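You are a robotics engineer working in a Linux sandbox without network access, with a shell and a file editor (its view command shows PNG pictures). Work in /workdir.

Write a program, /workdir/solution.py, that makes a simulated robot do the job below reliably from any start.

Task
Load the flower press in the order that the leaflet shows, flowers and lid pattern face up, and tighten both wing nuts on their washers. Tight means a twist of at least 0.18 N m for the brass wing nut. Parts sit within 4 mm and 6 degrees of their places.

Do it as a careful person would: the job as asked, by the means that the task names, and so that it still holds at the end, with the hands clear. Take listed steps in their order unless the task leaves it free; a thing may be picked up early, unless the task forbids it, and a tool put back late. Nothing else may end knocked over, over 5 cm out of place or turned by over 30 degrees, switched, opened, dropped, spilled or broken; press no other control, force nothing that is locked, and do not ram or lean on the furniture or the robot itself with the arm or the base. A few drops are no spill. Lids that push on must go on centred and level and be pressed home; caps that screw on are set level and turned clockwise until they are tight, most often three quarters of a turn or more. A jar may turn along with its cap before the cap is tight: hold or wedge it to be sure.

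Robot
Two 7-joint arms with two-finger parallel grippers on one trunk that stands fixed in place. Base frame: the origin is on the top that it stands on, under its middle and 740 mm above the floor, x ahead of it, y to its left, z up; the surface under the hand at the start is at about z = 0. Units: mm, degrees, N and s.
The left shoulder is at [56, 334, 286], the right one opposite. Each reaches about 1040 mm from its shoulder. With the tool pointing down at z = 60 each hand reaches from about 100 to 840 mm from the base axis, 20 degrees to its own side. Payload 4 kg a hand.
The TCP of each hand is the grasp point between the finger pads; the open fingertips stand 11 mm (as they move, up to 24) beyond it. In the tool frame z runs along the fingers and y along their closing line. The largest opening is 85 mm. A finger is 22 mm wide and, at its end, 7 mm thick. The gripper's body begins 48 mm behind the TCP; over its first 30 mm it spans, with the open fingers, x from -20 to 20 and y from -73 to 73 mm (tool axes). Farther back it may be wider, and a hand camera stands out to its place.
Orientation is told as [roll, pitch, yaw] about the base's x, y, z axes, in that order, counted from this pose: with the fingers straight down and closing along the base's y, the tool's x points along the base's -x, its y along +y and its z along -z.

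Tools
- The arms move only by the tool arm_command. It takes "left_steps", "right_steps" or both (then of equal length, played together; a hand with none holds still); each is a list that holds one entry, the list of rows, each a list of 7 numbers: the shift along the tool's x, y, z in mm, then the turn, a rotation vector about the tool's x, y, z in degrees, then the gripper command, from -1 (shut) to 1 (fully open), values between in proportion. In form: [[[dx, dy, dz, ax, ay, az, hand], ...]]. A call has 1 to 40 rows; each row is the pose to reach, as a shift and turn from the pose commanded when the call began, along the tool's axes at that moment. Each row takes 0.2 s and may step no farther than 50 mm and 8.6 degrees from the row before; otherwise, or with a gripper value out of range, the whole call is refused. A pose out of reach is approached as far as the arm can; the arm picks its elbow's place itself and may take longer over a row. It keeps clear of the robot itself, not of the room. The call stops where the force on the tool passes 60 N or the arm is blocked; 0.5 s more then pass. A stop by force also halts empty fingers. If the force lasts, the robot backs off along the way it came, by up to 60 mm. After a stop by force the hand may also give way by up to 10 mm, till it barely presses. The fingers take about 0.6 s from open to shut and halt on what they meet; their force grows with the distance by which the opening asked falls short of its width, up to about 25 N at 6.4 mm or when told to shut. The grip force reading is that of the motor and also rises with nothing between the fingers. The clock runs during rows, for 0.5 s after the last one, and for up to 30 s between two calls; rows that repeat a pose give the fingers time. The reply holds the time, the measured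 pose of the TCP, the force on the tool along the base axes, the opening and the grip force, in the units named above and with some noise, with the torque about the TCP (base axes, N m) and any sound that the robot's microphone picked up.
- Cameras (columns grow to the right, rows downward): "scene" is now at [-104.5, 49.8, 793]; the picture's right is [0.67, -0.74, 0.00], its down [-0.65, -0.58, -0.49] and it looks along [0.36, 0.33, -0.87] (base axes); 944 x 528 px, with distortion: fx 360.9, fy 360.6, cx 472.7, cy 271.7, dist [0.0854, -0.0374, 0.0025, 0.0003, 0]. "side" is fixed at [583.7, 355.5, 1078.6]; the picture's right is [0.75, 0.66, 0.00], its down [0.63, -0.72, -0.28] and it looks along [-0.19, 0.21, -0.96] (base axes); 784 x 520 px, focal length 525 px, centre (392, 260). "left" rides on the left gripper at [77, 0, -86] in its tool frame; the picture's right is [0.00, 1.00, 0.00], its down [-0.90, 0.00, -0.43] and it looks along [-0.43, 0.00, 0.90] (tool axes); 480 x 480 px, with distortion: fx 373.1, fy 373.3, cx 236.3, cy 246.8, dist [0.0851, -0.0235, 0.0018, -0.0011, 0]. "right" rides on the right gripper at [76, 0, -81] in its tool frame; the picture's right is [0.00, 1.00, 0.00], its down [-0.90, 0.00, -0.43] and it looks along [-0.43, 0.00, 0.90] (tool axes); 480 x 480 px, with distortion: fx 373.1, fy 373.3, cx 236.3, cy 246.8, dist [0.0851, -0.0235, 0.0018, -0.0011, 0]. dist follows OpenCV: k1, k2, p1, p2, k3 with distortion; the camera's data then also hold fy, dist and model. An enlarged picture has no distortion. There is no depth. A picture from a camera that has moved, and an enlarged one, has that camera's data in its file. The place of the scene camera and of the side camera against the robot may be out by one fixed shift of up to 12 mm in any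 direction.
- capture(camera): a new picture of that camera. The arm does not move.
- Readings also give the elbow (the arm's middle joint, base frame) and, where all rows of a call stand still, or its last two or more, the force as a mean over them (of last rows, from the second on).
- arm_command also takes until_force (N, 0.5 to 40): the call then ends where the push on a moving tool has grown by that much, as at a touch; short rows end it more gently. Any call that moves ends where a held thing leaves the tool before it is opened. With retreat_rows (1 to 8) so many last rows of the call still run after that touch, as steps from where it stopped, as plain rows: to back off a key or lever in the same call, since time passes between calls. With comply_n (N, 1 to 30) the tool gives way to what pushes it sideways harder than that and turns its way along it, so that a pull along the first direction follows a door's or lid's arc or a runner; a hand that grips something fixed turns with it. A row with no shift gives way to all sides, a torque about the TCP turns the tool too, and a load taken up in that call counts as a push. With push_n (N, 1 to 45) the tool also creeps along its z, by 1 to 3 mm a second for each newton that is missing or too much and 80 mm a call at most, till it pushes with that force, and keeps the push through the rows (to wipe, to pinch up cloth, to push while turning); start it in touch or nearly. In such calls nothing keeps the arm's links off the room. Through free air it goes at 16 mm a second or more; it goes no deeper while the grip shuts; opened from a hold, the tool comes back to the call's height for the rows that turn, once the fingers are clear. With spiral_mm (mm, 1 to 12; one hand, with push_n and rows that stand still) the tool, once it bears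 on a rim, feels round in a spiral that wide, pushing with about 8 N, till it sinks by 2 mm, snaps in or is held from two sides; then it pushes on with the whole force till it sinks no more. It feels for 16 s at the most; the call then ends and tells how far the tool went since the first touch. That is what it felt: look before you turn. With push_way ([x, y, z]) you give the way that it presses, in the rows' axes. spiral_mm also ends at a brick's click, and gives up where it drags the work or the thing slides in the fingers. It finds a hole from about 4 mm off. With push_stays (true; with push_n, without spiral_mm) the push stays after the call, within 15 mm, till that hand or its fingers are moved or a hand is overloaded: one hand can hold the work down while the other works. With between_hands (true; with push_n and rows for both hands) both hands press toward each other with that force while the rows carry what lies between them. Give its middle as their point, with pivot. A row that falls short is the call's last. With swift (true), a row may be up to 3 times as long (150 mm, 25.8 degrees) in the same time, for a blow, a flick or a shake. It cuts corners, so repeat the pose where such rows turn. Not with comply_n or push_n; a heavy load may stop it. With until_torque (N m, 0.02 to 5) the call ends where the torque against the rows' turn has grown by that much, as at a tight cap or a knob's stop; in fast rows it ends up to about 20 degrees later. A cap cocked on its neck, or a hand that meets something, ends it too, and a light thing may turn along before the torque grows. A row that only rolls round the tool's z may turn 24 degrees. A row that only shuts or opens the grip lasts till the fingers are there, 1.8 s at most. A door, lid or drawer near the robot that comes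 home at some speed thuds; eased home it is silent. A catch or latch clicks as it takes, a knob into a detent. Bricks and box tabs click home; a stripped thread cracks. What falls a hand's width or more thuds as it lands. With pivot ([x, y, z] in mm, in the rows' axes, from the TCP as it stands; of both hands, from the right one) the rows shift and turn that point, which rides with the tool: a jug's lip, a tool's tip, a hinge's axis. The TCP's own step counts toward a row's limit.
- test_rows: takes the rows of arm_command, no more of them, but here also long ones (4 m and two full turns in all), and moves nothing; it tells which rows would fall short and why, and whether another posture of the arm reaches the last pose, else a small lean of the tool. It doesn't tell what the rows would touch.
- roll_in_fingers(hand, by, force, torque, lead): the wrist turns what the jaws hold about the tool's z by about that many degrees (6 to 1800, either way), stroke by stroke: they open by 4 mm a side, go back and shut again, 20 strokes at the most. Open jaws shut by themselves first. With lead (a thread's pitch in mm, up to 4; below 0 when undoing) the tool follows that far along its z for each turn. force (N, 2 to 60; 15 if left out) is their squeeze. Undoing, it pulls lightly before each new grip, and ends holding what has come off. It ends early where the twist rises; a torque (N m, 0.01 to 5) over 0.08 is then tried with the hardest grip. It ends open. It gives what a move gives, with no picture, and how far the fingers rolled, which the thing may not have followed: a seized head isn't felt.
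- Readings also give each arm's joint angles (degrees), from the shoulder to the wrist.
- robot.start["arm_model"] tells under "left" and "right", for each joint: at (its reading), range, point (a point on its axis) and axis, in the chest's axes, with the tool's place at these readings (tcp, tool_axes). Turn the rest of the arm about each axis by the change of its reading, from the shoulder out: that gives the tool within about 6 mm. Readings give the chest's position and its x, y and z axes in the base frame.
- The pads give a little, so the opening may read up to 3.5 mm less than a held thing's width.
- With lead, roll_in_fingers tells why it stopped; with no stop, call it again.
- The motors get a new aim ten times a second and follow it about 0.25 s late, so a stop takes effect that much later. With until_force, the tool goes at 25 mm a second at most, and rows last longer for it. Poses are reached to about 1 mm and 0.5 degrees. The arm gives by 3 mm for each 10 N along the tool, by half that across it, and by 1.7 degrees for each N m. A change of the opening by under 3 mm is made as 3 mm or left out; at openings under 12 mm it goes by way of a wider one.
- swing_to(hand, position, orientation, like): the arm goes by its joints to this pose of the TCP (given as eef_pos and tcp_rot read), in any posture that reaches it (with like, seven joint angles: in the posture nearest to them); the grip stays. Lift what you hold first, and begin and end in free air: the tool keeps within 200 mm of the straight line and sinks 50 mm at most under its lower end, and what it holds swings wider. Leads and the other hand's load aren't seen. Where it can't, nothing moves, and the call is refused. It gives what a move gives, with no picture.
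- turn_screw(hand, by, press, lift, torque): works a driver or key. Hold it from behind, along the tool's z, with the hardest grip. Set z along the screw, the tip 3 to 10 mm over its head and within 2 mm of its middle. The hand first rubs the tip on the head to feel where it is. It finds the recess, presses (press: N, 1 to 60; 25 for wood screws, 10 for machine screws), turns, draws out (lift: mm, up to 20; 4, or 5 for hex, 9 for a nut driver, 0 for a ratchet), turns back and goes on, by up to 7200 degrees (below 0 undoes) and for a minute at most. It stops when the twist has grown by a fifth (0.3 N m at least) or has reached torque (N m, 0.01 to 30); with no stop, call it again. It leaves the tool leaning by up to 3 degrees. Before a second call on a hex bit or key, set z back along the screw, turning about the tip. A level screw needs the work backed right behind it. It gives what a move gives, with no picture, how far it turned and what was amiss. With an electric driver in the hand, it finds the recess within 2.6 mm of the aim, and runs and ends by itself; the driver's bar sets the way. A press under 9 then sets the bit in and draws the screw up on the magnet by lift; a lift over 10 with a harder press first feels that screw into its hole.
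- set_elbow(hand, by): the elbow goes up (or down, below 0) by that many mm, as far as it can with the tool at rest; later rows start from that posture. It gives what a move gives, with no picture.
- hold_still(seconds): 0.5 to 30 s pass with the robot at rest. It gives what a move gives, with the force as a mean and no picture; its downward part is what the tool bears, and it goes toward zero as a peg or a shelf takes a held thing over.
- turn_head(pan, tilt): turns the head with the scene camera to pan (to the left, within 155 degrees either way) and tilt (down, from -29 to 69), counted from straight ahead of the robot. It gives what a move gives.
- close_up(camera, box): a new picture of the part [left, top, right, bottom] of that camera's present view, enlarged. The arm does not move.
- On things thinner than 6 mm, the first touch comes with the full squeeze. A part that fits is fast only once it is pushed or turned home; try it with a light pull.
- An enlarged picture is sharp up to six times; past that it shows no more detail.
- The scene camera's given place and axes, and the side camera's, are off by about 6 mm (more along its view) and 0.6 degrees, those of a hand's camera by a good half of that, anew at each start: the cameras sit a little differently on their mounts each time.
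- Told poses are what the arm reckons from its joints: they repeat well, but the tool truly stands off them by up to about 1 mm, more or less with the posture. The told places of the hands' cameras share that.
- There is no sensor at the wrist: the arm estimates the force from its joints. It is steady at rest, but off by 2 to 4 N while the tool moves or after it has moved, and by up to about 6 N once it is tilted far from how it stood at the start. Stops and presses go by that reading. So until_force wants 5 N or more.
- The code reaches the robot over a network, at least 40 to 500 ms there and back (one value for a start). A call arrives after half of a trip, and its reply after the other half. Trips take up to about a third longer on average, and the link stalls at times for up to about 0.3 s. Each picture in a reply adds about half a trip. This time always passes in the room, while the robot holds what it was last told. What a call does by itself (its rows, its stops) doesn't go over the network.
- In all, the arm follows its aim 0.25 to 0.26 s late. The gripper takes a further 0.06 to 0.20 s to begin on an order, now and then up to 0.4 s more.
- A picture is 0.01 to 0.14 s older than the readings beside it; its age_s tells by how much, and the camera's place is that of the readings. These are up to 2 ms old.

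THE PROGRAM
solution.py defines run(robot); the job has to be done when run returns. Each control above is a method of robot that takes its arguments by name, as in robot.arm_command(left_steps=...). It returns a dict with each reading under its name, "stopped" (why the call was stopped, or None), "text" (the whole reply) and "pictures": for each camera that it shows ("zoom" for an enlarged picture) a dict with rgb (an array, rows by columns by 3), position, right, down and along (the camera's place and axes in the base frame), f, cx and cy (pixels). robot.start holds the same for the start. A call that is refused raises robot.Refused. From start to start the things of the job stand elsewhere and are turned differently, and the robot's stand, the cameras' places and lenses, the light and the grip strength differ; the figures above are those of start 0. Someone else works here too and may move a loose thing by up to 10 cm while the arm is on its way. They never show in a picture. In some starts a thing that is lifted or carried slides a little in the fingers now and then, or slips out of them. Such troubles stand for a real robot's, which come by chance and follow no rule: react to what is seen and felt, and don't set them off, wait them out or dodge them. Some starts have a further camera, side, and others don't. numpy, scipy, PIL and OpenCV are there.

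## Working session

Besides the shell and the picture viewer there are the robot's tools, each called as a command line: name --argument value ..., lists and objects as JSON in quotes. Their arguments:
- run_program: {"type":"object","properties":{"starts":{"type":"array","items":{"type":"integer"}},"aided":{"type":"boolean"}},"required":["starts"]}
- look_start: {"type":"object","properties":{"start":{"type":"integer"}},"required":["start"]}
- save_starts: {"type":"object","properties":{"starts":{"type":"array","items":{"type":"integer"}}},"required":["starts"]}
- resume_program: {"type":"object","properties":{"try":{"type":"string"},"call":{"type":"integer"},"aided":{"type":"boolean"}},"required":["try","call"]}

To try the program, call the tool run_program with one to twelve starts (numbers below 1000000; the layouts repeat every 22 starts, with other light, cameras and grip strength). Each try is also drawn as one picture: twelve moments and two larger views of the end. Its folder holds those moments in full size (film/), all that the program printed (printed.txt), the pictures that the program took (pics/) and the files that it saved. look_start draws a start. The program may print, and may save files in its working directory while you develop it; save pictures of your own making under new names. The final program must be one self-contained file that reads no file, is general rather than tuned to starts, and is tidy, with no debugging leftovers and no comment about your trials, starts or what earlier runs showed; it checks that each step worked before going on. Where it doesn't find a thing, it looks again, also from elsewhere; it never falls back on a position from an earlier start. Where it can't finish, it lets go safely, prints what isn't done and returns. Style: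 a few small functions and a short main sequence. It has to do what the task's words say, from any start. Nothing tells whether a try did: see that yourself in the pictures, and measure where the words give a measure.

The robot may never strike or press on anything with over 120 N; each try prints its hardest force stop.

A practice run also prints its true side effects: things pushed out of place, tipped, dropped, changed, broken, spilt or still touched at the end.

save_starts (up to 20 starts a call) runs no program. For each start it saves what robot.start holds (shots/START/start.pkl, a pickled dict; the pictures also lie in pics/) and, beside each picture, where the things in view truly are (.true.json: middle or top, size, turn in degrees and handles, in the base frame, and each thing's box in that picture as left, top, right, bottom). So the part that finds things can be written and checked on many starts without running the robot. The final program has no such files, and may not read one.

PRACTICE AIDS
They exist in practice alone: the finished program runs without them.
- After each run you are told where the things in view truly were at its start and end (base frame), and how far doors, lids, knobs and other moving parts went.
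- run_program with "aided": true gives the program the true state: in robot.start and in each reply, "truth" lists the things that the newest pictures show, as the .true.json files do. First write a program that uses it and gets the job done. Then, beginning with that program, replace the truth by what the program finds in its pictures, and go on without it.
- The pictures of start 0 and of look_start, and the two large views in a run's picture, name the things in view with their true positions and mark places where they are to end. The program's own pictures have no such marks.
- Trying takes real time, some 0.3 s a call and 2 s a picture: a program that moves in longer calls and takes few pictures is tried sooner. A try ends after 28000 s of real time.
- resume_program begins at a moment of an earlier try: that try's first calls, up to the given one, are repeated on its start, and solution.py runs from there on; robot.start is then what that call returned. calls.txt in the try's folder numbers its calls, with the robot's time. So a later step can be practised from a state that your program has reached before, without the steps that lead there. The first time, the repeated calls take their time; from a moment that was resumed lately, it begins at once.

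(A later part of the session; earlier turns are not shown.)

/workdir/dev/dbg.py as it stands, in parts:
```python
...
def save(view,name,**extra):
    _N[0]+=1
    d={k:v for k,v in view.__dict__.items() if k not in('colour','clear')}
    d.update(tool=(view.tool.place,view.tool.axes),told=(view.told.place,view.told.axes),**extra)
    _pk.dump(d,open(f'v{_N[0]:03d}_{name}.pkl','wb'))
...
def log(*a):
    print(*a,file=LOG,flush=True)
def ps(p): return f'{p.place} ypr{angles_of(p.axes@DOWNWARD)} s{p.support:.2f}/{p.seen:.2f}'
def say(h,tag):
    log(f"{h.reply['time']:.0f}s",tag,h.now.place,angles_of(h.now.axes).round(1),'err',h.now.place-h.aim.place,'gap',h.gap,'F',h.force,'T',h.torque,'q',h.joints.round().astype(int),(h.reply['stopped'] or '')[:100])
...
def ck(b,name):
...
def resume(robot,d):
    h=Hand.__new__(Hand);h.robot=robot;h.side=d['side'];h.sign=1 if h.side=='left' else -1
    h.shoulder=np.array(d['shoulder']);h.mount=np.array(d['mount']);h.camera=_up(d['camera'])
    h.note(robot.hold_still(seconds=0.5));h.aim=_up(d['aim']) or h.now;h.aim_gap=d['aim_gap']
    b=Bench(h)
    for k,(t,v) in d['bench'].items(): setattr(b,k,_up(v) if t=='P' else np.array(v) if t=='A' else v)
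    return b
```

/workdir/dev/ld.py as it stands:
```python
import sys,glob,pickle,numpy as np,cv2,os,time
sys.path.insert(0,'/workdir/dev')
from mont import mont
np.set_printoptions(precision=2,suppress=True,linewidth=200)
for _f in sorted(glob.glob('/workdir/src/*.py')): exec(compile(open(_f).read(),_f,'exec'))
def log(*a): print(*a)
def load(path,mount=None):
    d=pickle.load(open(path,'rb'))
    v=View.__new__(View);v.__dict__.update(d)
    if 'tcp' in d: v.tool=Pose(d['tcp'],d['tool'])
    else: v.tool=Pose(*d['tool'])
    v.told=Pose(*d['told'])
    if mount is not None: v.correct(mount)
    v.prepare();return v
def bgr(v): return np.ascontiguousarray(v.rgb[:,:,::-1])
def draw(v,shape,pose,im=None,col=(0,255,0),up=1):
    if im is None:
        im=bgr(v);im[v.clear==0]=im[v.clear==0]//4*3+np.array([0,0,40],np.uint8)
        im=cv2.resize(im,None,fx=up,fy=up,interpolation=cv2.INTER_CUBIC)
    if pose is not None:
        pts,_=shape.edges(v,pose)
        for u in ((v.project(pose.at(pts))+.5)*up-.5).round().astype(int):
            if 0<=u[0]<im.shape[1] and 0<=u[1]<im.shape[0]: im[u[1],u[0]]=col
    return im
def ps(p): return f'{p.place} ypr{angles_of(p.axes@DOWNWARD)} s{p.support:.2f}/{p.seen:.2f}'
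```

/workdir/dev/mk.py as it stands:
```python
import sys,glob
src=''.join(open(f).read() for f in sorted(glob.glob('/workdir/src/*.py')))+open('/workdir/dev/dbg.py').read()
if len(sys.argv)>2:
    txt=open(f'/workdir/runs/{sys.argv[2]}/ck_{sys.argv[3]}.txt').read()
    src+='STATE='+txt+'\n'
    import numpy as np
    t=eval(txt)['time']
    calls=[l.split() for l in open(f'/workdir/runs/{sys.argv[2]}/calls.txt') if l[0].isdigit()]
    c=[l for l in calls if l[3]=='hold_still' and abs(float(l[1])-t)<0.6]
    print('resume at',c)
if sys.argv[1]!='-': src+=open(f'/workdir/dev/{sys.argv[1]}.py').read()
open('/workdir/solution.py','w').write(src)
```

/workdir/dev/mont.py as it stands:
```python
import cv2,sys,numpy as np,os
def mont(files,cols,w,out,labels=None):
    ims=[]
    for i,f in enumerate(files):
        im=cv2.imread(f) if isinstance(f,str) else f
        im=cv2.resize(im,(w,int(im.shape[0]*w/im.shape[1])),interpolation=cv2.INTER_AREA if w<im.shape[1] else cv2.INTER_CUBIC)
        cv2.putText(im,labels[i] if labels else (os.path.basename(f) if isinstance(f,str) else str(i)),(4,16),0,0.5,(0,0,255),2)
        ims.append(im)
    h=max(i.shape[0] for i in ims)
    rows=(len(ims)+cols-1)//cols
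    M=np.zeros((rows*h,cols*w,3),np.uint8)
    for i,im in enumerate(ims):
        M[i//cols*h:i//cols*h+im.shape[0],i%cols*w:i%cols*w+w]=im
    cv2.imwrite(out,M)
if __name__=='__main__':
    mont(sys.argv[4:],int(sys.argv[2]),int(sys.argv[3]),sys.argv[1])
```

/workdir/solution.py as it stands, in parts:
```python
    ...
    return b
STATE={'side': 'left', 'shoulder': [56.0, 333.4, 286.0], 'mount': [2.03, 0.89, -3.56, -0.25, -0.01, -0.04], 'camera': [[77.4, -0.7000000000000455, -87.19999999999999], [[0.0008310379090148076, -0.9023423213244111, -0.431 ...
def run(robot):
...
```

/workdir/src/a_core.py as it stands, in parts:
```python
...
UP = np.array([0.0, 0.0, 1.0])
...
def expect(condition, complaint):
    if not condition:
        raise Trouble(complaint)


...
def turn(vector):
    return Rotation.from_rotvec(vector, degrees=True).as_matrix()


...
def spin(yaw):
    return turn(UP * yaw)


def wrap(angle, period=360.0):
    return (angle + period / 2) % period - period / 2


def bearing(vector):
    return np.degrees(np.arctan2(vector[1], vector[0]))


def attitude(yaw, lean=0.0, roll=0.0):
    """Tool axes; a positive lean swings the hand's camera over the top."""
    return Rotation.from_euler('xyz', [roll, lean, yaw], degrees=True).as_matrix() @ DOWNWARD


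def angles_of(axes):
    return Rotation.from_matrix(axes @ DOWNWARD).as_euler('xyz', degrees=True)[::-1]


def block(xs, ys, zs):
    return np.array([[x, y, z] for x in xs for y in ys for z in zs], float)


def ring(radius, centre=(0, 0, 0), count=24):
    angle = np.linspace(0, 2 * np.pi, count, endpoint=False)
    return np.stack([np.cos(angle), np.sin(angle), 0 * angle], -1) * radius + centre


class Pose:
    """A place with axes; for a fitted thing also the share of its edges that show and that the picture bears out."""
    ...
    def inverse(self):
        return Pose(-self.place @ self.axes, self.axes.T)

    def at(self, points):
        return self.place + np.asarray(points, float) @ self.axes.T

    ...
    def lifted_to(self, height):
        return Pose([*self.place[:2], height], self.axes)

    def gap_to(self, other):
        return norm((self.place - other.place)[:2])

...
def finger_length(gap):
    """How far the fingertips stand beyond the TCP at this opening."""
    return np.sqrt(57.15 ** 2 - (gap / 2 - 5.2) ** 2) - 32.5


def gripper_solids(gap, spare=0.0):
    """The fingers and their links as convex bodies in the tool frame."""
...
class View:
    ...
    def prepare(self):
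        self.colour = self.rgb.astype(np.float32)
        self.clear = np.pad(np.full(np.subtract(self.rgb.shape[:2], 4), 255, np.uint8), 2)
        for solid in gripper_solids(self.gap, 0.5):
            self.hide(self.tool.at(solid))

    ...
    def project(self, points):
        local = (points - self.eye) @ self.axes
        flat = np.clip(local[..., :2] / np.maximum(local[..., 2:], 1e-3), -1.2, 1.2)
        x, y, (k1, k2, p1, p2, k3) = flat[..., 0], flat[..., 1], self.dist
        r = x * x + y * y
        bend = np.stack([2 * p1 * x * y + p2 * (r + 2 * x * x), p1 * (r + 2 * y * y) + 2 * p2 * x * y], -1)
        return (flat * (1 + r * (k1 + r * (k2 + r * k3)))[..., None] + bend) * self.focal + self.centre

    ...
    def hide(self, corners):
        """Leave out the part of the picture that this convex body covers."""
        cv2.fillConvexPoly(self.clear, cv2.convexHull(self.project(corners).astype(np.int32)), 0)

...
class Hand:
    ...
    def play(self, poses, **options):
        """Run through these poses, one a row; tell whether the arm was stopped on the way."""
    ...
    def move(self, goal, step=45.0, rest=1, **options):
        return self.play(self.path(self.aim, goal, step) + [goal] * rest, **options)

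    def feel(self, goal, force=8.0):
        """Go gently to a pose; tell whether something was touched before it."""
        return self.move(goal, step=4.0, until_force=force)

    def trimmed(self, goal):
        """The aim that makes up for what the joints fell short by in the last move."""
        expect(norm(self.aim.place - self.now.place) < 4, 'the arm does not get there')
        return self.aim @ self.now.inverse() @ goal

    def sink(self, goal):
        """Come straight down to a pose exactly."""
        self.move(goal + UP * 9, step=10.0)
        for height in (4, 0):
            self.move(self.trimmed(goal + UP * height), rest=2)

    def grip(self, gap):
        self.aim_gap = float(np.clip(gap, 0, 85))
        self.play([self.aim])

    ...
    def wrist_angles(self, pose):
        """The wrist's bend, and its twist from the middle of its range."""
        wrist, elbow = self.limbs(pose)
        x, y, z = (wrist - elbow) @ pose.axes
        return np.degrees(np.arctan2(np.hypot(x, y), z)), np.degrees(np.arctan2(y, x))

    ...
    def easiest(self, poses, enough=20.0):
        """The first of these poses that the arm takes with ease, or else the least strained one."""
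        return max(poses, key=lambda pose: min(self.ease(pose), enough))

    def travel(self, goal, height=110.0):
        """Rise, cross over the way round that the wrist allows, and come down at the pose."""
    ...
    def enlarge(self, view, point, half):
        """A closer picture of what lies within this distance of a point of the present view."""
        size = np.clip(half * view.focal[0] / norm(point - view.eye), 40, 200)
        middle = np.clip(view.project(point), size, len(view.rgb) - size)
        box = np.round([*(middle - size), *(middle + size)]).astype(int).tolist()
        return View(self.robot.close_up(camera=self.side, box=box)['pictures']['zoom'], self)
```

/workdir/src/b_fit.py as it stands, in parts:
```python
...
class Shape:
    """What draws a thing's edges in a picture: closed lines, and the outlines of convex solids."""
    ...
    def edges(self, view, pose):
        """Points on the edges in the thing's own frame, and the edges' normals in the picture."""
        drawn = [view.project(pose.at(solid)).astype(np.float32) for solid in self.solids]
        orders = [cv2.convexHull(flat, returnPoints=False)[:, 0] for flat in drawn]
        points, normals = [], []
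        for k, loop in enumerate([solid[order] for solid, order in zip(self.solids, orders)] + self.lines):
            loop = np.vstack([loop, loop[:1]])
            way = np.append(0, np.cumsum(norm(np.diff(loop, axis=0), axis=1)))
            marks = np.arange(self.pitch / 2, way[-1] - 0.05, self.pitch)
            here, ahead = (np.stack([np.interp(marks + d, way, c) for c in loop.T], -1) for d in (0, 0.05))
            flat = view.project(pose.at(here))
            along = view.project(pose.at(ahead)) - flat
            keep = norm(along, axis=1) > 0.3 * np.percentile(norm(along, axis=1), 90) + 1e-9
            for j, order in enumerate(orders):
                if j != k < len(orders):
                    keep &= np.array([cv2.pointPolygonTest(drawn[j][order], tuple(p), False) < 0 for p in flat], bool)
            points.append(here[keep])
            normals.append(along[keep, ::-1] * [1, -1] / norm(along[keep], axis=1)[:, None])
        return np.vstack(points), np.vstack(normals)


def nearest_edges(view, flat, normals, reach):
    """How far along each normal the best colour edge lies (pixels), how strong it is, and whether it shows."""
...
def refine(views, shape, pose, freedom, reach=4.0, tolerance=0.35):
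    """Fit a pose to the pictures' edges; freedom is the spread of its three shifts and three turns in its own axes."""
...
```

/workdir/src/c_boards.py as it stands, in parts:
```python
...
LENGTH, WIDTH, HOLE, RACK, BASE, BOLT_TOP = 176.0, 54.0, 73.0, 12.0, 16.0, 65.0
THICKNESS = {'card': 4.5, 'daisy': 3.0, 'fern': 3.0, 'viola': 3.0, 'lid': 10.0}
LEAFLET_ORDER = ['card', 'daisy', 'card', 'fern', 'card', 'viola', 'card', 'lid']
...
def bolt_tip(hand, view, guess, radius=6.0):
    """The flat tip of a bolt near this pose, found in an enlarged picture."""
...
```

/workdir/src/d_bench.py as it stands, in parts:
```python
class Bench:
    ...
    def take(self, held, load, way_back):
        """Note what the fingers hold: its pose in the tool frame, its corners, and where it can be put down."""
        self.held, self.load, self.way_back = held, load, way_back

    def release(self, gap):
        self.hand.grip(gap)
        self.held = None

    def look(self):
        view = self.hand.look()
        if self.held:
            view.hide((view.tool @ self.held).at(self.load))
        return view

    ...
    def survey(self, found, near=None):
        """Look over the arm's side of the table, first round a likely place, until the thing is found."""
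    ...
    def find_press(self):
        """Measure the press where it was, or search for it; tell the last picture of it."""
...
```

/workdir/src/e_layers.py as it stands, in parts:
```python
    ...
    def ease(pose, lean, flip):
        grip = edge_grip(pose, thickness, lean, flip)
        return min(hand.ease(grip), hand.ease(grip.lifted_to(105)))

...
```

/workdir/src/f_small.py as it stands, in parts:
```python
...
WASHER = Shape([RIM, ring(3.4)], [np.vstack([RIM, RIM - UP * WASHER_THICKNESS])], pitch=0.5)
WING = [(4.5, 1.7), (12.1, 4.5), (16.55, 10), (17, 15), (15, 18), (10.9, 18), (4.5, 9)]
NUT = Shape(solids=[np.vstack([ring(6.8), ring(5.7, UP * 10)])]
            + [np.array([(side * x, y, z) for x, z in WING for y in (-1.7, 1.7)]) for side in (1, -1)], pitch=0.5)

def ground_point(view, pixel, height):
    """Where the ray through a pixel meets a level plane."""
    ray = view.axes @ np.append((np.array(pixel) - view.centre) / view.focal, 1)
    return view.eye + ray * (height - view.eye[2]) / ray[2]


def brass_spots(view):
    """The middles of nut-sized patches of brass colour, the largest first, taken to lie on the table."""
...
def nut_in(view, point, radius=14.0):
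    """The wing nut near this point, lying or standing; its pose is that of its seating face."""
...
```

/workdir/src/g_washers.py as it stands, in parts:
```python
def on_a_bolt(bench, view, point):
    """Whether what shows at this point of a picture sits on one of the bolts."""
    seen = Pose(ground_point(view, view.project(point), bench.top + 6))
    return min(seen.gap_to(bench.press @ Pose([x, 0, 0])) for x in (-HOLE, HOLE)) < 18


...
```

```bash
cd /workdir
sed -i "s/'card': 4.5/'card': 4.3/" src/c_boards.py
sed -i "s/'top': ('V', 53.0)/'top': ('V', 52.2)/" runs/016_start0/ck_washers.txt
cat > src/h_nuts.py <<'EOF'


SPAN = 34.0
NUT_CORNERS = np.vstack(NUT.solids)


def loose_nuts(bench, view):
    nuts = []
    for spot in brass_spots(view):
        on_lid = ground_point(view, view.project(spot), bench.top + 7)
        spot = on_lid if bench.clearance(on_lid) == 0 else spot
        if not on_a_bolt(bench, view, spot):
            nuts.append(nut_in(bench.hand.enlarge(view, spot, 36), spot))
    log('nuts', [ps(n) for n in nuts])
    return [nut for nut in nuts if nut.support > 0.6]


def look_again(bench, nut, grip):
    """Measure a nut from a little way behind a grip."""
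    hand = bench.hand
    hand.travel(grip @ Pose([0, 0, -50]), bench.top + 60)
    close = hand.enlarge(hand.look(), nut.at(UP * 9), 28)
    save(close, 'nut', guess=(nut.place, nut.axes))
    fit = refine([close], NUT, nut, (3, 3, 3, 6, 6, 6), 3, 0.4)
    other = nut_in(close, nut.at(UP * 9), 8)
    log('again', ps(fit), ps(other))
    fit = max(refine([close], NUT, fit, (2, 2, 2, 6, 6, 6), 0.8, 0.25), other, key=lambda pose: pose.support)
    expect(fit.support > 0.6, 'the nut is not where it was')
    return fit


def top_grip(nut, twist):
    """The grip from above on a nut, turned by this much from the line of its wings, and the width it takes."""
    corners, axes = nut.at(NUT_CORNERS), attitude(nut.yaw + 90 + twist)
    across = corners @ axes[:, 1]
    middle = (corners[across < across.min() + 1].mean(0) + corners[across > across.max() - 1].mean(0)) / 2
    height = max(corners[:, 2].min() + 1.2, middle[2] - 8) + finger_length(np.ptp(across))
    return Pose([*middle[:2], height], axes), np.ptp(across)


def leaning_grip(nut):
    """The grip on a lying nut's wing tips from which it can be stood up."""
    axes = attitude(bearing(nut.axes[:, 2]) + 180, 50)
    corner = nut.at(UP * 14.5) * [1, 1, 0] + UP * (nut.at(NUT_CORNERS)[:, 2].min() + 1)
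    return Pose(corner, axes) @ Pose([-11, 0, -finger_length(SPAN)])


def check_part(bench, shape, middle):
    """Measure how a washer or nut sits in the fingers; tell the picture."""
    hand = bench.hand
    view = hand.look()
    guess = view.tool @ bench.held
    close = hand.enlarge(view, guess.at(middle), 22)
    save(close, 'held', guess=(guess.place, guess.axes))
    pose = refine([close], shape, guess, (2, 2, 2, 6, 6, 6), 2.5, 0.35)
    pose = refine([close], shape, pose, (1, 1, 1, 4, 4, 4), 0.6, 0.2)
    log('held', ps(guess.inverse() @ pose), round(pose.support, 2), round(pose.seen, 2), hand.gap)
    expect(pose.support > 0.6, 'the part sits badly in the fingers')
    bench.held = view.tool.inverse() @ pose
    return view


def pinch(bench, thing, corners, grip, width):
    hand = bench.hand
    hand.grip(width + 9)
    hand.move(grip @ Pose([0, 0, -16]), rest=1)
    hand.feel(hand.trimmed(grip))
    say(hand, 'down')
    hand.grip(width - 12)
    say(hand, 'gripped')
    bench.take(hand.now.inverse() @ thing, corners, grip + UP)
    hand.move(hand.aim + UP * 15, step=8)
EOF
python - <<'EOF'
def sub(f,a,b):
    s=open(f).read(); assert a in s,(f,a); open(f,'w').write(s.replace(a,b))
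sub('src/d_bench.py','''    def look(self):
''','''    def clearance(self, points):
        """How far the nearest of these points stays beside the press."""
        return norm(np.maximum(np.abs(self.press.inverse().at(points))[..., :2] - [LENGTH / 2, WIDTH / 2], 0), axis=-1).min()

    def look(self):
''')
EOF
cat > dev/x2.py <<'EOF'
def run(robot):
    bench=resume(robot,STATE);hand=bench.hand
    bench.find_press()
    N=[]
    def found(view):
        N[:]=loose_nuts(bench,view);return len(N)>=1
    bench.survey(found,bench.press.place)
    nut=min(N,key=lambda n:n.gap_to(bench.press))
    def merit(tw):
        g,w=top_grip(nut,tw)
        foot=g.at(block([-20,0,20],np.linspace(-1,1,13)*(w/2+42),[0]))
        return min(bench.clearance(foot),4)*10+min(hand.ease(g),10)-abs(wrap(tw,180))/30+(g.axes[:,0]@(bench.press.place-g.place)>0)
    tw=max(range(0,360,30),key=merit);log('twist',tw,merit(tw))
    hand.grip(45)
    nut=look_again(bench,nut,top_grip(nut,tw)[0])
    g,w=top_grip(nut,tw)
    pinch(bench,nut,NUT_CORNERS,g,w)
    check_part(bench,NUT,UP*9)
    bench.find_press()
    spot=bench.press.at([-15,0,bench.top])
    def lying(h): return Pose(spot+UP*6.8,spin(h+90)@turn([95,0,0]))@Pose(UP*-9)
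    best=max(range(0,360,10),key=lambda h:min(min(hand.ease(leaning_grip(lying(h+d))) for d in (-20,20)),15)+5*np.sin(np.radians(h)))
    log('heading',best,bearing(lying(best).axes[:,2]),hand.ease(leaning_grip(lying(best))))
    now=hand.aim@bench.held
    t=Pose(spot,spin(best-bearing(now.axes[:,2])))@Pose([*(-now.at(UP*9)[:2]),-now.at(NUT_CORNERS)[:,2].min()+0.8])@hand.aim
    hand.travel(t+UP*25,bench.top+60)
    check_part(bench,NUT,UP*9)
    hand.feel(t);say(hand,'laid')
    nut=hand.now@bench.held
    bench.release(45)
    nut=look_again(bench,nut,leaning_grip(nut))
    pinch(bench,nut,NUT_CORNERS,leaning_grip(nut),SPAN)
    check_part(bench,NUT,UP*9)
    def put(yaw):
        tool=Pose([0,0,0],attitude(yaw,-35));n=tool@bench.held
        low=min(n.at(NUT_CORNERS)[:,2].min(),tool.at(block([-11,11],[0],[finger_length(SPAN)]))[:,2].min())
        return tool+(spot-n.place*[1,1,0]+UP*(0.6-low))
    y0=angles_of(hand.aim.axes)[0]
    t=hand.easiest([put(y0+k) for k in sorted(range(-180,180,15),key=abs)],15)
    log('put',ps(t@bench.held),hand.ease(t))
    hand.travel(t+UP*25,bench.top+60)
    check_part(bench,NUT,UP*9)
    hand.feel(t);say(hand,'stood')
    nut=hand.now@bench.held
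    bench.release(45)
    nut=Pose([*nut.place[:2],bench.top],spin(nut.yaw))
    tw=max((0,180),key=lambda tw:hand.ease(top_grip(nut,tw)[0]))
    nut=look_again(bench,nut,top_grip(nut,tw)[0])
    tw=min((0,180),key=lambda tw:abs(wrap(nut.yaw+90+tw-angles_of(hand.aim.axes)[0])))
    pinch(bench,nut,NUT_CORNERS,top_grip(nut,tw)[0],SPAN)
    check_part(bench,NUT,UP*9)
    bench.find_press()
    ck(bench,'nutheld')
EOF
python dev/mk.py x2 016_start0 washers; tail -3 runs/016_start0/calls.txt
```

```text
resume at [['294', '340.4', 's', 'hold_still']]
292 338.9 s capture
293 339.1 s close_up
294 340.4 s hold_still
```

```bash
cd /workdir; sed -i 's/attitude(bearing(nut.axes\[:, 2\]) + 180, 50)/attitude(bearing(nut.axes[:, 2]), 50)/; s/Pose(\[-11, 0, -finger_length(SPAN)\])/Pose([11, 0, -finger_length(SPAN)])/' src/h_nuts.py; python dev/mk.py x2 016_start0 washers
```

```text
resume at [['294', '340.4', 's', 'hold_still']]
```

resume_program --try "016_start0" --call 294

```text
start 0: the program ran to its end; ended at 415 s after 65 calls; force stops 0; side effects: press nut is still touched; picture: runs/017_start0/film.png
truly, at the start (base frame, mm): flower press base middle [422.0, 599.0, 33.0], turned 111.0 degrees; corrugated card layer middle [643.0, 649.0, 14.0], turned -176.0 degrees; blue daisy blotter middle [179.0, 503.0, 14.0], turned 175.0 degrees; corrugated card layer middle [185.0, 586.0, 14.0], turned 175.0 degrees; cream fern blotter middle [648.0, 566.0, 14.0], turned -176.0 degrees; corrugated card layer middle [653.0, 483.0, 14.0], turned -176.0 degrees; pink viola blotter middle [192.0, 669.0, 14.0], turned 175.0 degrees; corrugated card layer middle [172.0, 421.0, 14.0], turned 175.0 degrees; wooden press lid middle [658.0, 400.0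, 17.0], turned -176.0 degrees; steel washer middle [457.0, 402.0, 16.0], turned 170.0 degrees; steel washer middle [408.0, 411.0, 16.0], turned 170.0 degrees; brass wing nut middle [350.0, 379.0, 6.0], turned -67.0 degrees; brass wing nut middle [342.0, 650.0, 6.0], turned 93.0 degrees; flower press leaflet middle [451.0, 209.0, 133.0], turned 173.0 degrees; ribbed drying rack middle [182.0, 545.0, 6.0], turned 175.0 degrees; white tray middle [580.0, -35.0, 12.0], turned 0.0 degrees
truly, at the end (base frame, mm): flower press base middle [422.0, 599.0, 33.0], turned 111.0 degrees; corrugated card layer middle [422.0, 599.0, 25.0], turned -69.0 degrees; blue daisy blotter middle [422.0, 599.0, 21.0], turned -70.0 degrees; corrugated card layer middle [423.0, 599.0, 33.0], turned -69.0 degrees; cream fern blotter middle [422.0, 599.0, 29.0], turned -69.0 degrees; corrugated card layer middle [423.0, 599.0, 18.0], turned -69.0 degrees; pink viola blotter middle [422.0, 600.0, 36.0], turned -69.0 degrees; corrugated card layer middle [422.0, 599.0, 40.0], turned -69.0 degrees; wooden press lid middle [422.0, 599.0, 47.0], turned 111.0 degrees; steel washer middle [396.0, 667.0, 53.0], turned 110.0 degrees; steel washer middle [448.0, 531.0, 53.0], turned 110.0 degrees; brass wing nut middle [350.0, 379.0, 6.0], turned -67.0 degrees; brass wing nut middle [394.0, 589.0, 125.0], turned 111.0 degrees; hardware block middle [433.0, 407.0, 8.0], turned 170.0 degrees; ribbed drying rack middle [182.0, 545.0, 6.0], turned 175.0 degrees; flower press leaflet middle [451.0, 209.0, 133.0], turned 173.0 degrees
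```

```bash
cd /workdir; d=$(ls -d runs/* | tail -1); echo $d; grep -v '^  board' $d/log.txt | cut -c1-260 | head -50
```

```text
runs/017_start0
bolts [422.54 599.5    0.16] ypr[110.88   0.     0.  ] s0.00/0.00 [np.float64(0.86), np.float64(0.86)] 146.27
nuts ['[359.25 383.48   7.83] ypr[-67.24   0.29  97.43] s0.83/1.00', '[332.74 650.34   4.69] ypr[92.57  0.67 97.05] s0.87/1.00']
twist 0 29.487830056652683
again [333.89 649.56   6.45] ypr[92.79 -0.81 94.79] s0.78/1.00 [333.93 649.58   6.38] ypr[92.64 -1.18 93.93] s0.83/1.00
357s down [346.5 650.6  24.3] [-177.5   -0.2   -0.1] err [-0.03 -0.22 -0.02] gap 44.7 F [0.  1.2 0.6] T [-0.23 -0.12  0.24] q [-55  41 -10 109  13  31  34] 
358s gripped [346.6 650.7  24.5] [-177.5   -0.1   -0.1] err [ 0.07 -0.12  0.18] gap 34.0 F [0.1 1.4 0.9] T [-0.23 -0.13  0.2 ] q [-55  41 -10 109  13  31  34] 
held [0.26 1.68 0.91] ypr[-1.5   1.07 -0.59] s0.00/0.00 0.76 0.74 34.0
bolts [423.07 599.47  -0.07] ypr[110.84   0.     0.  ] s0.00/0.00 [np.float64(0.89), np.float64(0.85)] 145.81
heading 100 100.00000000000001 25.25941864543026
held [-0.04 -0.26 -0.22] ypr[ 0.41  0.11 -0.18] s0.00/0.00 0.87 0.74 34.0
369s laid [427.4 587.8  77. ] [-81.4   0.   -0.2] err [-0.44 -0.27  0.76] gap 34.0 F [ 0.  -0.7  3.1] T [-0.05  0.12  0.06] q [-28  36  11 104 -10  41 -55] 
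again [429.56 575.48  59.55] ypr[-170.46   -2.29   93.73] s0.86/1.00 [429.51 575.46  59.53] ypr[-170.65   -1.96   94.14] s0.95/1.00
384s down [425.7 601.2  77.2] [99.8 49.9  0.4] err [0.05 0.18 0.16] gap 44.7 F [0.  0.6 0.5] T [ 0.08 -0.07  0.3 ] q [-65  63 -16  71 -20  85 142] 
385s gripped [425.7 601.3  77.2] [99.5 50.2 -0.1] err [0.05 0.28 0.16] gap 34.0 F [-0.4  0.1  1. ] T [0.13 0.03 0.42] q [-65  63 -15  70 -20  85 142] 
held [-0.74 -0.09 -1.03] ypr[-2.94  1.    2.56] s0.00/0.00 0.83 0.83 34.0
put [428.4  585.45  54.08] ypr[-171.68    1.2    11.45] s0.00/0.00 35.73719916027514
held [0.56 0.03 0.07] ypr[ 7.96 -2.35 -0.69] s0.00/0.00 0.83 0.84 34.0
394s stood [430.8 570.1  83.3] [ 99.2 -34.9   0.2] err [ 0.08 -0.09  0.66] gap 34.0 F [ 1.9  0.5 -0.9] T [-0.02  0.17  0.12] q [ 11  41  29 115  33  31  63] 
again [428.38 585.68  53.43] ypr[-170.68    0.02    0.72] s1.00/1.00 [428.5  585.6   53.24] ypr[ 9.51 -0.39 -0.71] s0.84/1.00
408s down [428.4 585.8  81.4] [-80.5   0.1   0.4] err [-0.4   0.15  0.19] gap 44.7 F [ 0.4  0.8 -0.4] T [-0.13 -0.09  0.01] q [-23  36  18 105 -16  42 -50] 
409s gripped [428.4 585.9  81.2] [-80.5   0.1   0.4] err [-0.4   0.25 -0.01] gap 33.6 F [ 0.4  0.8 -0.2] T [-0.12 -0.1   0.02] q [-23  36  18 105 -16  42 -50] 
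held [-0.23 -2.37  3.17] ypr[-0.29 -0.01  1.78] s0.00/0.00 0.83 0.72 33.6
bolts [422.63 599.66   0.11] ypr[110.85   0.     0.  ] s0.00/0.00 [np.float64(0.86), np.float64(0.86)] 146.15
```

```bash
cd /workdir; python - <<'EOF'
exec(open('dev/ld.py').read())
ims=[]
for f in sorted(glob.glob('runs/017_start0/v*.pkl')):
    v=load(f);g=Pose(*v.guess)
    p=refine([v],NUT,g,(2,2,2,6,6,6),2.5,0.35);p=refine([v],NUT,p,(1,1,1,4,4,4),0.6,0.2)
    im=draw(v,NUT,p);ims.append(im)
mont(ims,4,480,'view/a.png')
EOF
```

```text
(no output)
```

View /workdir/view/a.png

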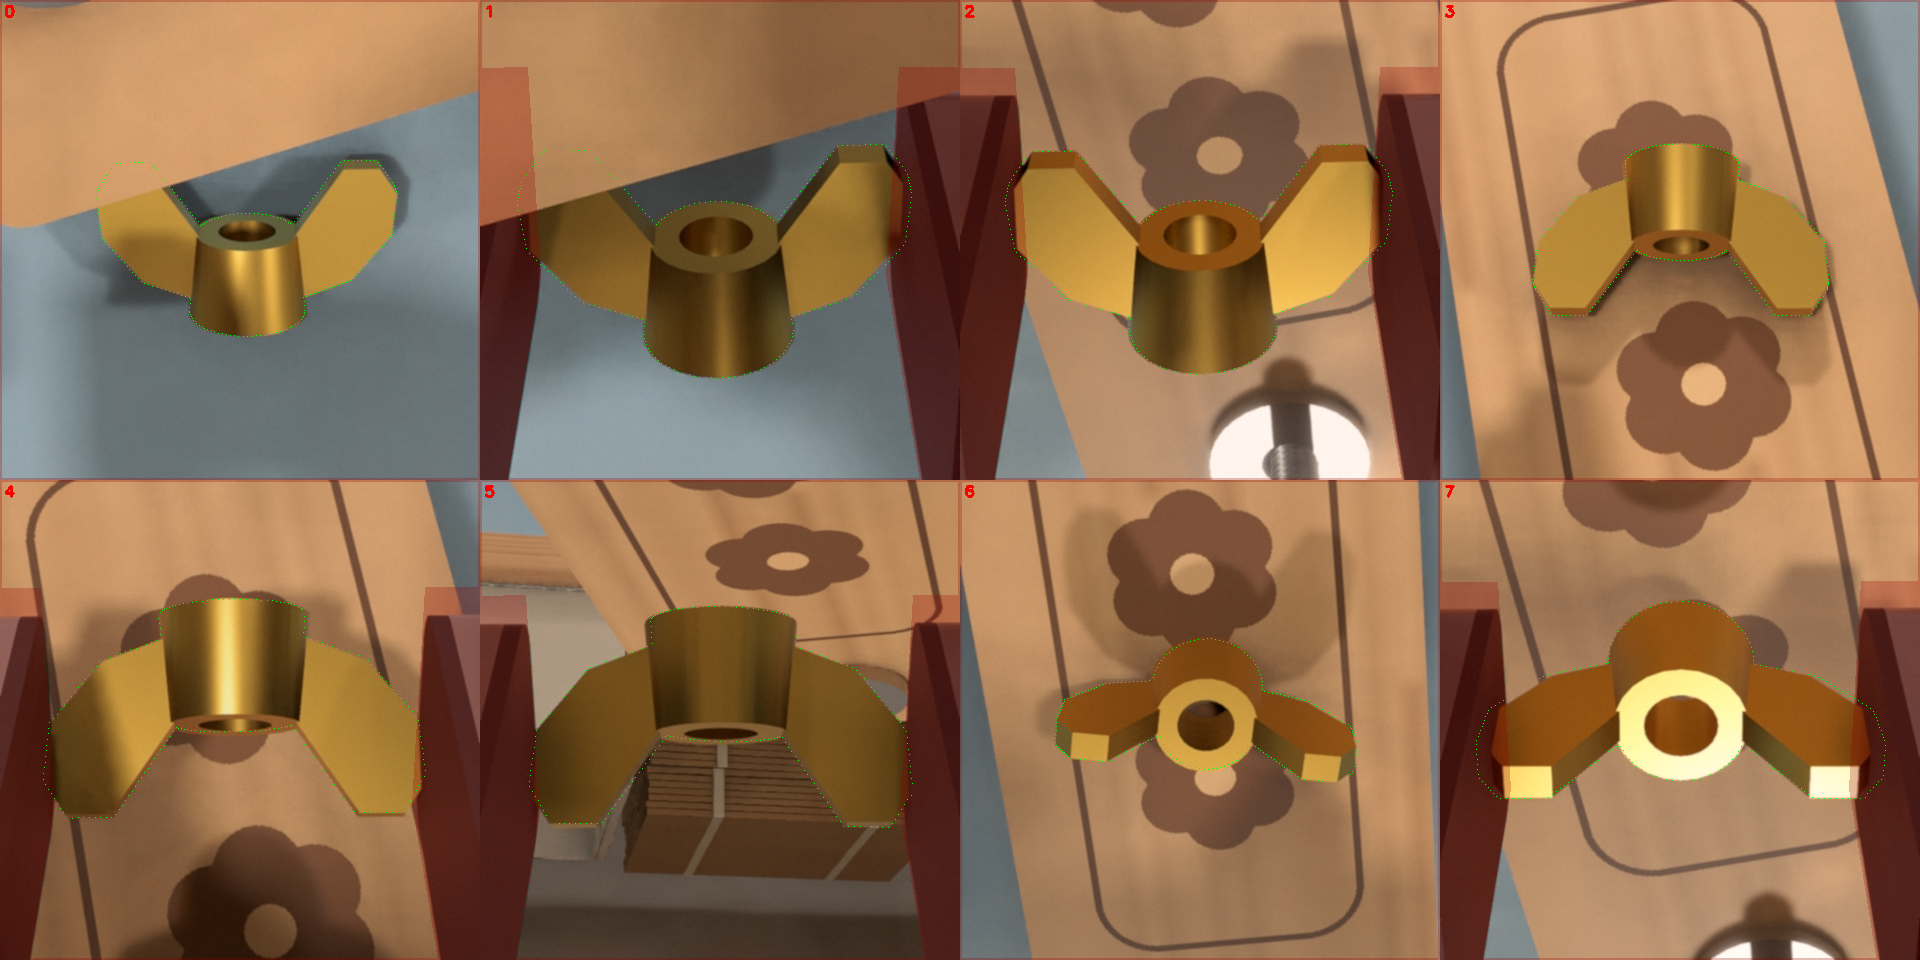

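```bash
cd /workdir; cat > dev/t9.py <<'EOF'
exec(open('dev/ld.py').read())
F=sorted(glob.glob('runs/017_start0/v*.pkl'))
V=[load(f) for f in F]
for v in V:
    for s in gripper_solids(v.gap,2.0): v.hide(v.tool.at(s))
V[0].clear[:215,:260]=0;V[1].clear[:215,:300]=0
P=[]
for v in V:
    g=Pose(*v.guess);p=refine([v],NUT,g,(2,2,2,6,6,6),2.5,0.35);P.append(refine([v],NUT,p,(1,1,1,4,4,4),0.6,0.2))
def model(q):
    r0,r1,h,rh,t=q[:5];W=q[5:].reshape(-1,2)
    return Shape([ring(r1,UP*h,48),ring(rh,UP*h,48)],[np.vstack([ring(r0,count=48),ring(r1,UP*h,48)])]+[np.array([(s*x,y,z) for x,z in W for y in (-t,t)]) for s in (1,-1)],pitch=0.3)
q=np.r_[6.8,5.7,10,3.3,1.7,np.ravel(WING)]
# known heights of the hub's middle, for the free-lying views
known={0:6.3,3:52.3+6.3,6:52.3+5}
def cost(q,P,detail=False):
    S=model(q);out=[]
    for v,p in zip(V,P):
        pts,n=S.edges(v,p);fl=v.project(p.at(pts));sc=v.focal[0]/norm(p.place-v.eye)
        sh,st,shows=nearest_edges(v,fl,n,0.5*sc);g=shows&(st>2.5)
        out.append(np.minimum(np.abs(sh[g]/sc),0.25).mean())
    return out if detail else np.mean(out)
def refit(q):
    S=model(q)
    for k,v in enumerate(V):
        P[k]=refine([v],S,P[k],(1,1,1,3,3,3),0.5,0.12)
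for it in range(4):
    refit(q)
    for k in range(len(q)):
        ds=np.array([-.3,-.15,-.06,0,.06,.15,.3]);c=[cost(q+np.eye(len(q))[k]*d,P) for d in ds];q[k]+=ds[np.argmin(c)]
    print(q,np.array(cost(q,P,True))*100)
refit(q)
for k,(v,p) in enumerate(zip(V,P)):
    m=p.at(UP*5)
    print(k,ps(p),(v.tool.inverse()@p).place,'scale',(v.eye[2]-known[k])/(v.eye[2]-m[2]) if k in known else '')
mont([draw(v,model(q),p,up=2) for v,p in zip(V,P)][2:],3,640,'view/a.png')
EOF
python dev/t9.py
```

```text
[ 6.86  5.76 10.    3.24  1.64  4.65  1.7  11.95  4.5  16.49 10.   17.   14.85 15.06 18.06 10.96 18.    4.65  8.94] [ 6.19  6.51 13.49  5.09 11.58  5.93 11.9   8.38]
[ 6.86  5.82 10.    3.18  1.64  4.8   1.7  11.89  4.5  16.43  9.94 16.94 14.79 15.06 18.   10.96 18.    4.71  8.94] [ 5.02  4.88 12.5   4.84  5.38  3.89  7.82  5.61]
[ 6.86  5.88 10.    3.24  1.64  4.74  1.7  11.89  4.5  16.37  9.94 16.94 14.73 14.91 17.94 10.9  18.    4.77  9.  ] [ 4.5   4.38 11.88  4.36  5.4   3.89  7.02  5.43]
[ 6.86  5.94 10.    3.24  1.64  4.68  1.7  11.89  4.5  16.37  9.94 16.88 14.67 14.91 17.94 10.9  18.    4.77  9.  ] [ 3.85  4.14 11.67  4.26  5.19  3.62  4.6   4.84]
0 [334.75 649.55   8.02] ypr[93.08 -0.13 95.45] s0.93/0.79 [-10.04   0.85  64.48] scale 1.0079919407386029
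1 [334.67 650.29  22.73] ypr[93.7  -0.25 95.09] s0.93/0.57 [-12.13   0.37  16.89] scale 
2 [430.02 577.21  86.07] ypr[-171.06    3.97   88.36] s0.47/0.79 [-10.91   0.35  15.29] scale 
3 [429.49 575.73  60.22] ypr[-170.14   -0.22   95.32] s0.94/1.00 [ 2.98  0.11 81.02] scale 1.0067854776647767
4 [430.01 575.47  75.17] ypr[-170.04    0.48   95.11] s0.97/0.84 [ 4.31  0.02 31.08] scale 
5 [427.8  584.35  79.1 ] ypr[-170.89    0.08    9.96] s0.97/0.84 [ 4.19  0.07 31.23] scale 
6 [428.24 586.03  54.11] ypr[-170.64    0.04    0.38] s0.94/1.00 [ 0.97  0.16 76.19] scale 1.0111528324844434
7 [427.9  586.29  68.71] ypr[-170.66    0.28    0.35] s0.94/0.79 [ 0.56  0.09 27.39] scale 
```

View /workdir/view/a.png

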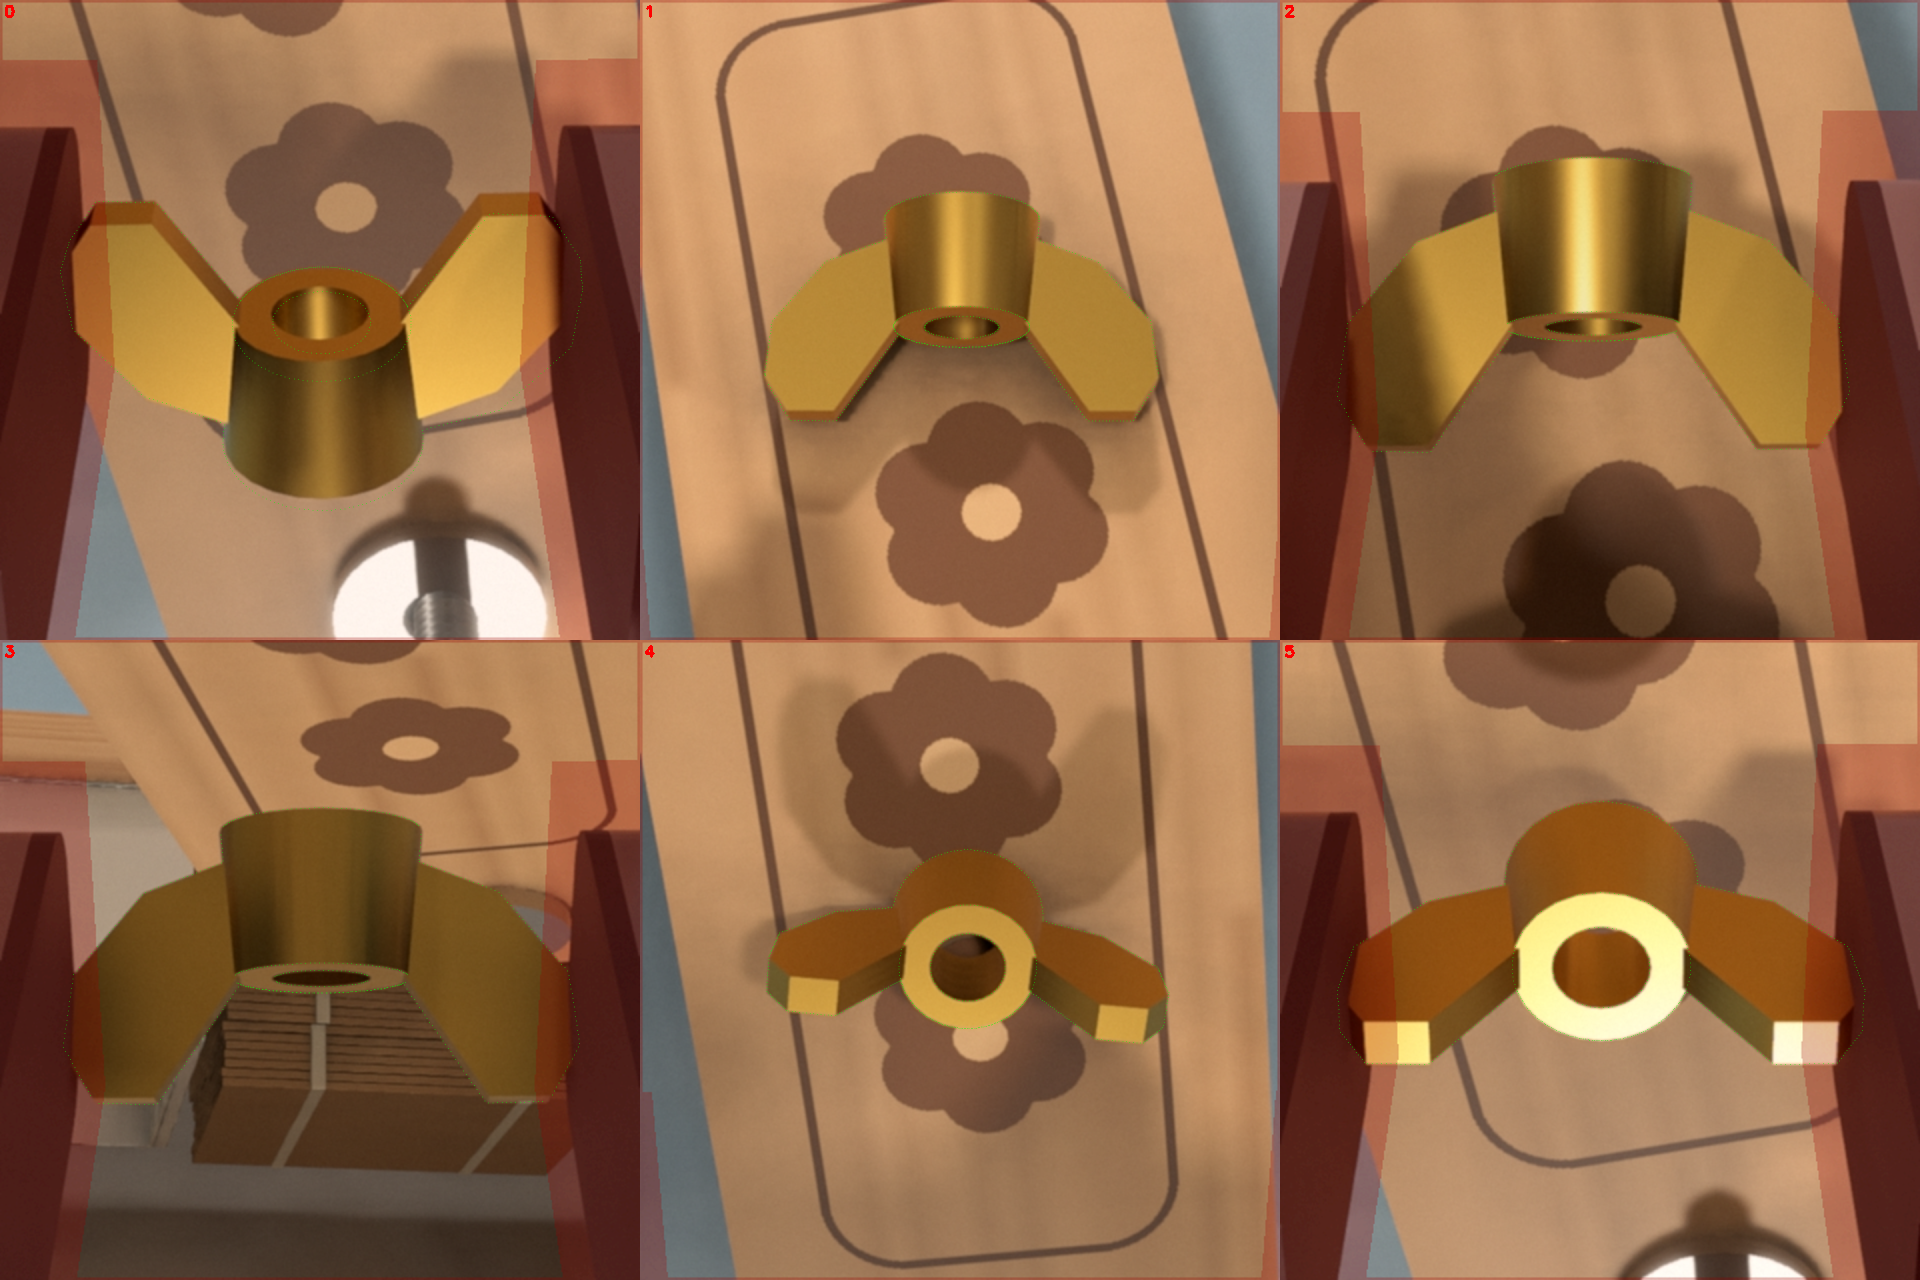

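```bash
cd /workdir; python - <<'EOF'
def sub(f,a,b):
    s=open(f).read(); assert a in s,(f,a); open(f,'w').write(s.replace(a,b))
sub('src/f_small.py','''WING = [(4.5, 1.7), (12.1, 4.5), (16.55, 10), (17, 15), (15, 18), (10.9, 18), (4.5, 9)]
NUT = Shape(solids=[np.vstack([ring(6.8), ring(5.7, UP * 10)])]
            + [np.array([(side * x, y, z) for x, z in WING for y in (-1.7, 1.7)]) for side in (1, -1)], pitch=0.5)''',
'''WING = np.array([(x, y, z) for x, z in ((4.8, 1.7), (12, 4.5), (16.5, 10), (17, 14.9), (15, 18), (11, 18), (4.8, 9))
                 for y in (-1.7, 1.7)])
HUB = np.vstack([ring(6.95, count=36), ring(6, UP * 10, 36)])
NUT = Shape([ring(6, UP * 10), ring(3.25, UP * 10)], [HUB, WING, WING * [-1, 1, 1]], pitch=0.5)''')
sub('src/b_fit.py','''        for k, loop in enumerate([solid[order] for solid, order in zip(self.solids, orders)] + self.lines):''',
'''        lines = [line for line in self.lines if not orders or line[0, 2] < pose.inverse().at(view.eye)[2]]
        for k, loop in enumerate([solid[order] for solid, order in zip(self.solids, orders)] + lines):''')
sub('src/a_core.py','gripper_solids(self.gap, 0.5)','gripper_solids(self.gap, 1.2)')
EOF
cat > dev/x3.py <<'EOF'
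def run(robot):
    bench=resume(robot,STATE);hand=bench.hand
    bench.held=Pose([0,0,28.9],bench.held.axes)
    view=check_part(bench,NUT,UP*9);log('in hand',bench.held.place)
    tip=bench.press@Pose([-HOLE,0,BOLT_TOP])
    def tool_at(h,yaw): return Pose(tip.place+UP*h,spin(yaw))@bench.held.inverse()
    yaw=min(range(0,360,5),key=lambda y:abs(hand.wrist_angles(tool_at(0,y))[1]-120))
    hand.travel(tool_at(25,yaw),tool_at(25,yaw).place[2])
    view=check_part(bench,NUT,UP*9);log('in hand',bench.held.place)
    t2=bolt_tip(hand,view,tip,3);log('tip',ps(t2),t2.place-tip.place);tip=t2
    hand.sink(tool_at(2,yaw))
    def st(tag):
        n=hand.now@bench.held
        log(f"{hand.reply['time']:.0f}s",tag,'nut',n.place-tip.place,round(n.yaw),round(n.tilt,1),'aim',((hand.aim@bench.held).place-tip.place)[2].round(2),'F',hand.force,'T',hand.torque,'gap',hand.gap,'q7',hand.joints[6],hand.reply['stopped'],[l for l in hand.reply['text'].split('\n') if 'sound' in l or 'hear' in l])
    st('above')
    hand.feel(hand.trimmed(tool_at(-8,yaw)),7);st('felt');log(hand.reply['text'])
    check_part(bench,NUT,UP*9)
    ck(bench,'onbolt')
    for k in range(6):
        n=hand.aim@bench.held;piv=Pose(n.place)
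        rows=[piv@Pose([0,0,0],spin(-a))@piv.inverse()@hand.aim for a in (7.5,15,22.5,30,37.5,45,45)]
        hand.play(rows,push_n=6,until_torque=0.3)
        hand.aim=hand.aim.lifted_to(hand.now.place[2]);st('turned')
    log(hand.reply['text'])
    check_part(bench,NUT,UP*9)
    hand.move(hand.aim+UP*2,step=1);st('pulled')
    hand.move(hand.aim+UP*-2,step=1);st('back')
    nut=hand.now@bench.held
    bench.release(44)
    hand.move(hand.aim+UP*40)
    close=hand.enlarge(hand.look(),nut.at(UP*9),26);save(close,'after',guess=(nut.place,nut.axes))
    p=refine([close],NUT,nut,(2,2,2,6,6,6),2.5,.35);p=refine([close],NUT,p,(1,1,1,4,4,4),.6,.2);log('after',ps(p),p.place-tip.place)
EOF
python dev/mk.py x3 017_start0 nutheld
```

```text
resume at [['359', '415.1', 's', 'hold_still']]
```

resume_program --try "017_start0" --call 359

```text
start 0: the program ran to its end; ended at 447 s after 28 calls; force stops 0; side effects: none; picture: runs/018_start0/film.png
truly, at the start (base frame, mm): flower press base middle [422.0, 599.0, 33.0], turned 111.0 degrees; corrugated card layer middle [643.0, 649.0, 14.0], turned -176.0 degrees; blue daisy blotter middle [179.0, 503.0, 14.0], turned 175.0 degrees; corrugated card layer middle [185.0, 586.0, 14.0], turned 175.0 degrees; cream fern blotter middle [648.0, 566.0, 14.0], turned -176.0 degrees; corrugated card layer middle [653.0, 483.0, 14.0], turned -176.0 degrees; pink viola blotter middle [192.0, 669.0, 14.0], turned 175.0 degrees; corrugated card layer middle [172.0, 421.0, 14.0], turned 175.0 degrees; wooden press lid middle [658.0, 400.0, 17.0], turned -176.0 degrees; steel washer middle [457.0, 402.0, 16.0], turned 170.0 degrees; steel washer middle [408.0, 411.0, 16.0], turned 170.0 degrees; brass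 wing nut middle [350.0, 379.0, 6.0], turned -67.0 degrees; brass wing nut middle [342.0, 650.0, 6.0], turned 93.0 degrees; flower press leaflet middle [451.0, 209.0, 133.0], turned 173.0 degrees; ribbed drying rack middle [182.0, 545.0, 6.0], turned 175.0 degrees; white tray middle [580.0, -35.0, 12.0], turned 0.0 degrees
truly, at the end (base frame, mm): flower press base middle [422.0, 599.0, 33.0], turned 111.0 degrees; corrugated card layer middle [422.0, 600.0, 25.0], turned -69.0 degrees; blue daisy blotter middle [423.0, 599.0, 21.0], turned -69.0 degrees; corrugated card layer middle [423.0, 599.0, 33.0], turned -69.0 degrees; cream fern blotter middle [423.0, 599.0, 29.0], turned -69.0 degrees; corrugated card layer middle [423.0, 600.0, 18.0], turned -69.0 degrees; pink viola blotter middle [422.0, 600.0, 36.0], turned -69.0 degrees; corrugated card layer middle [422.0, 600.0, 40.0], turned -69.0 degrees; wooden press lid middle [423.0, 599.0, 47.0], turned 111.0 degrees; steel washer middle [397.0, 667.0, 53.0], turned 110.0 degrees; steel washer middle [448.0, 531.0, 53.0], turned 110.0 degrees; brass wing nut middle [350.0, 379.0, 6.0], turned -67.0 degrees; brass wing nut middle [448.0, 531.0, 69.0], turned -35.0 degrees; hardware block middle [433.0, 407.0, 8.0], turned 170.0 degrees; ribbed drying rack middle [651.0, 525.0, 6.0], turned -176.0 degrees; ribbed drying rack middle [182.0, 545.0, 6.0], turned 175.0 degrees
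```

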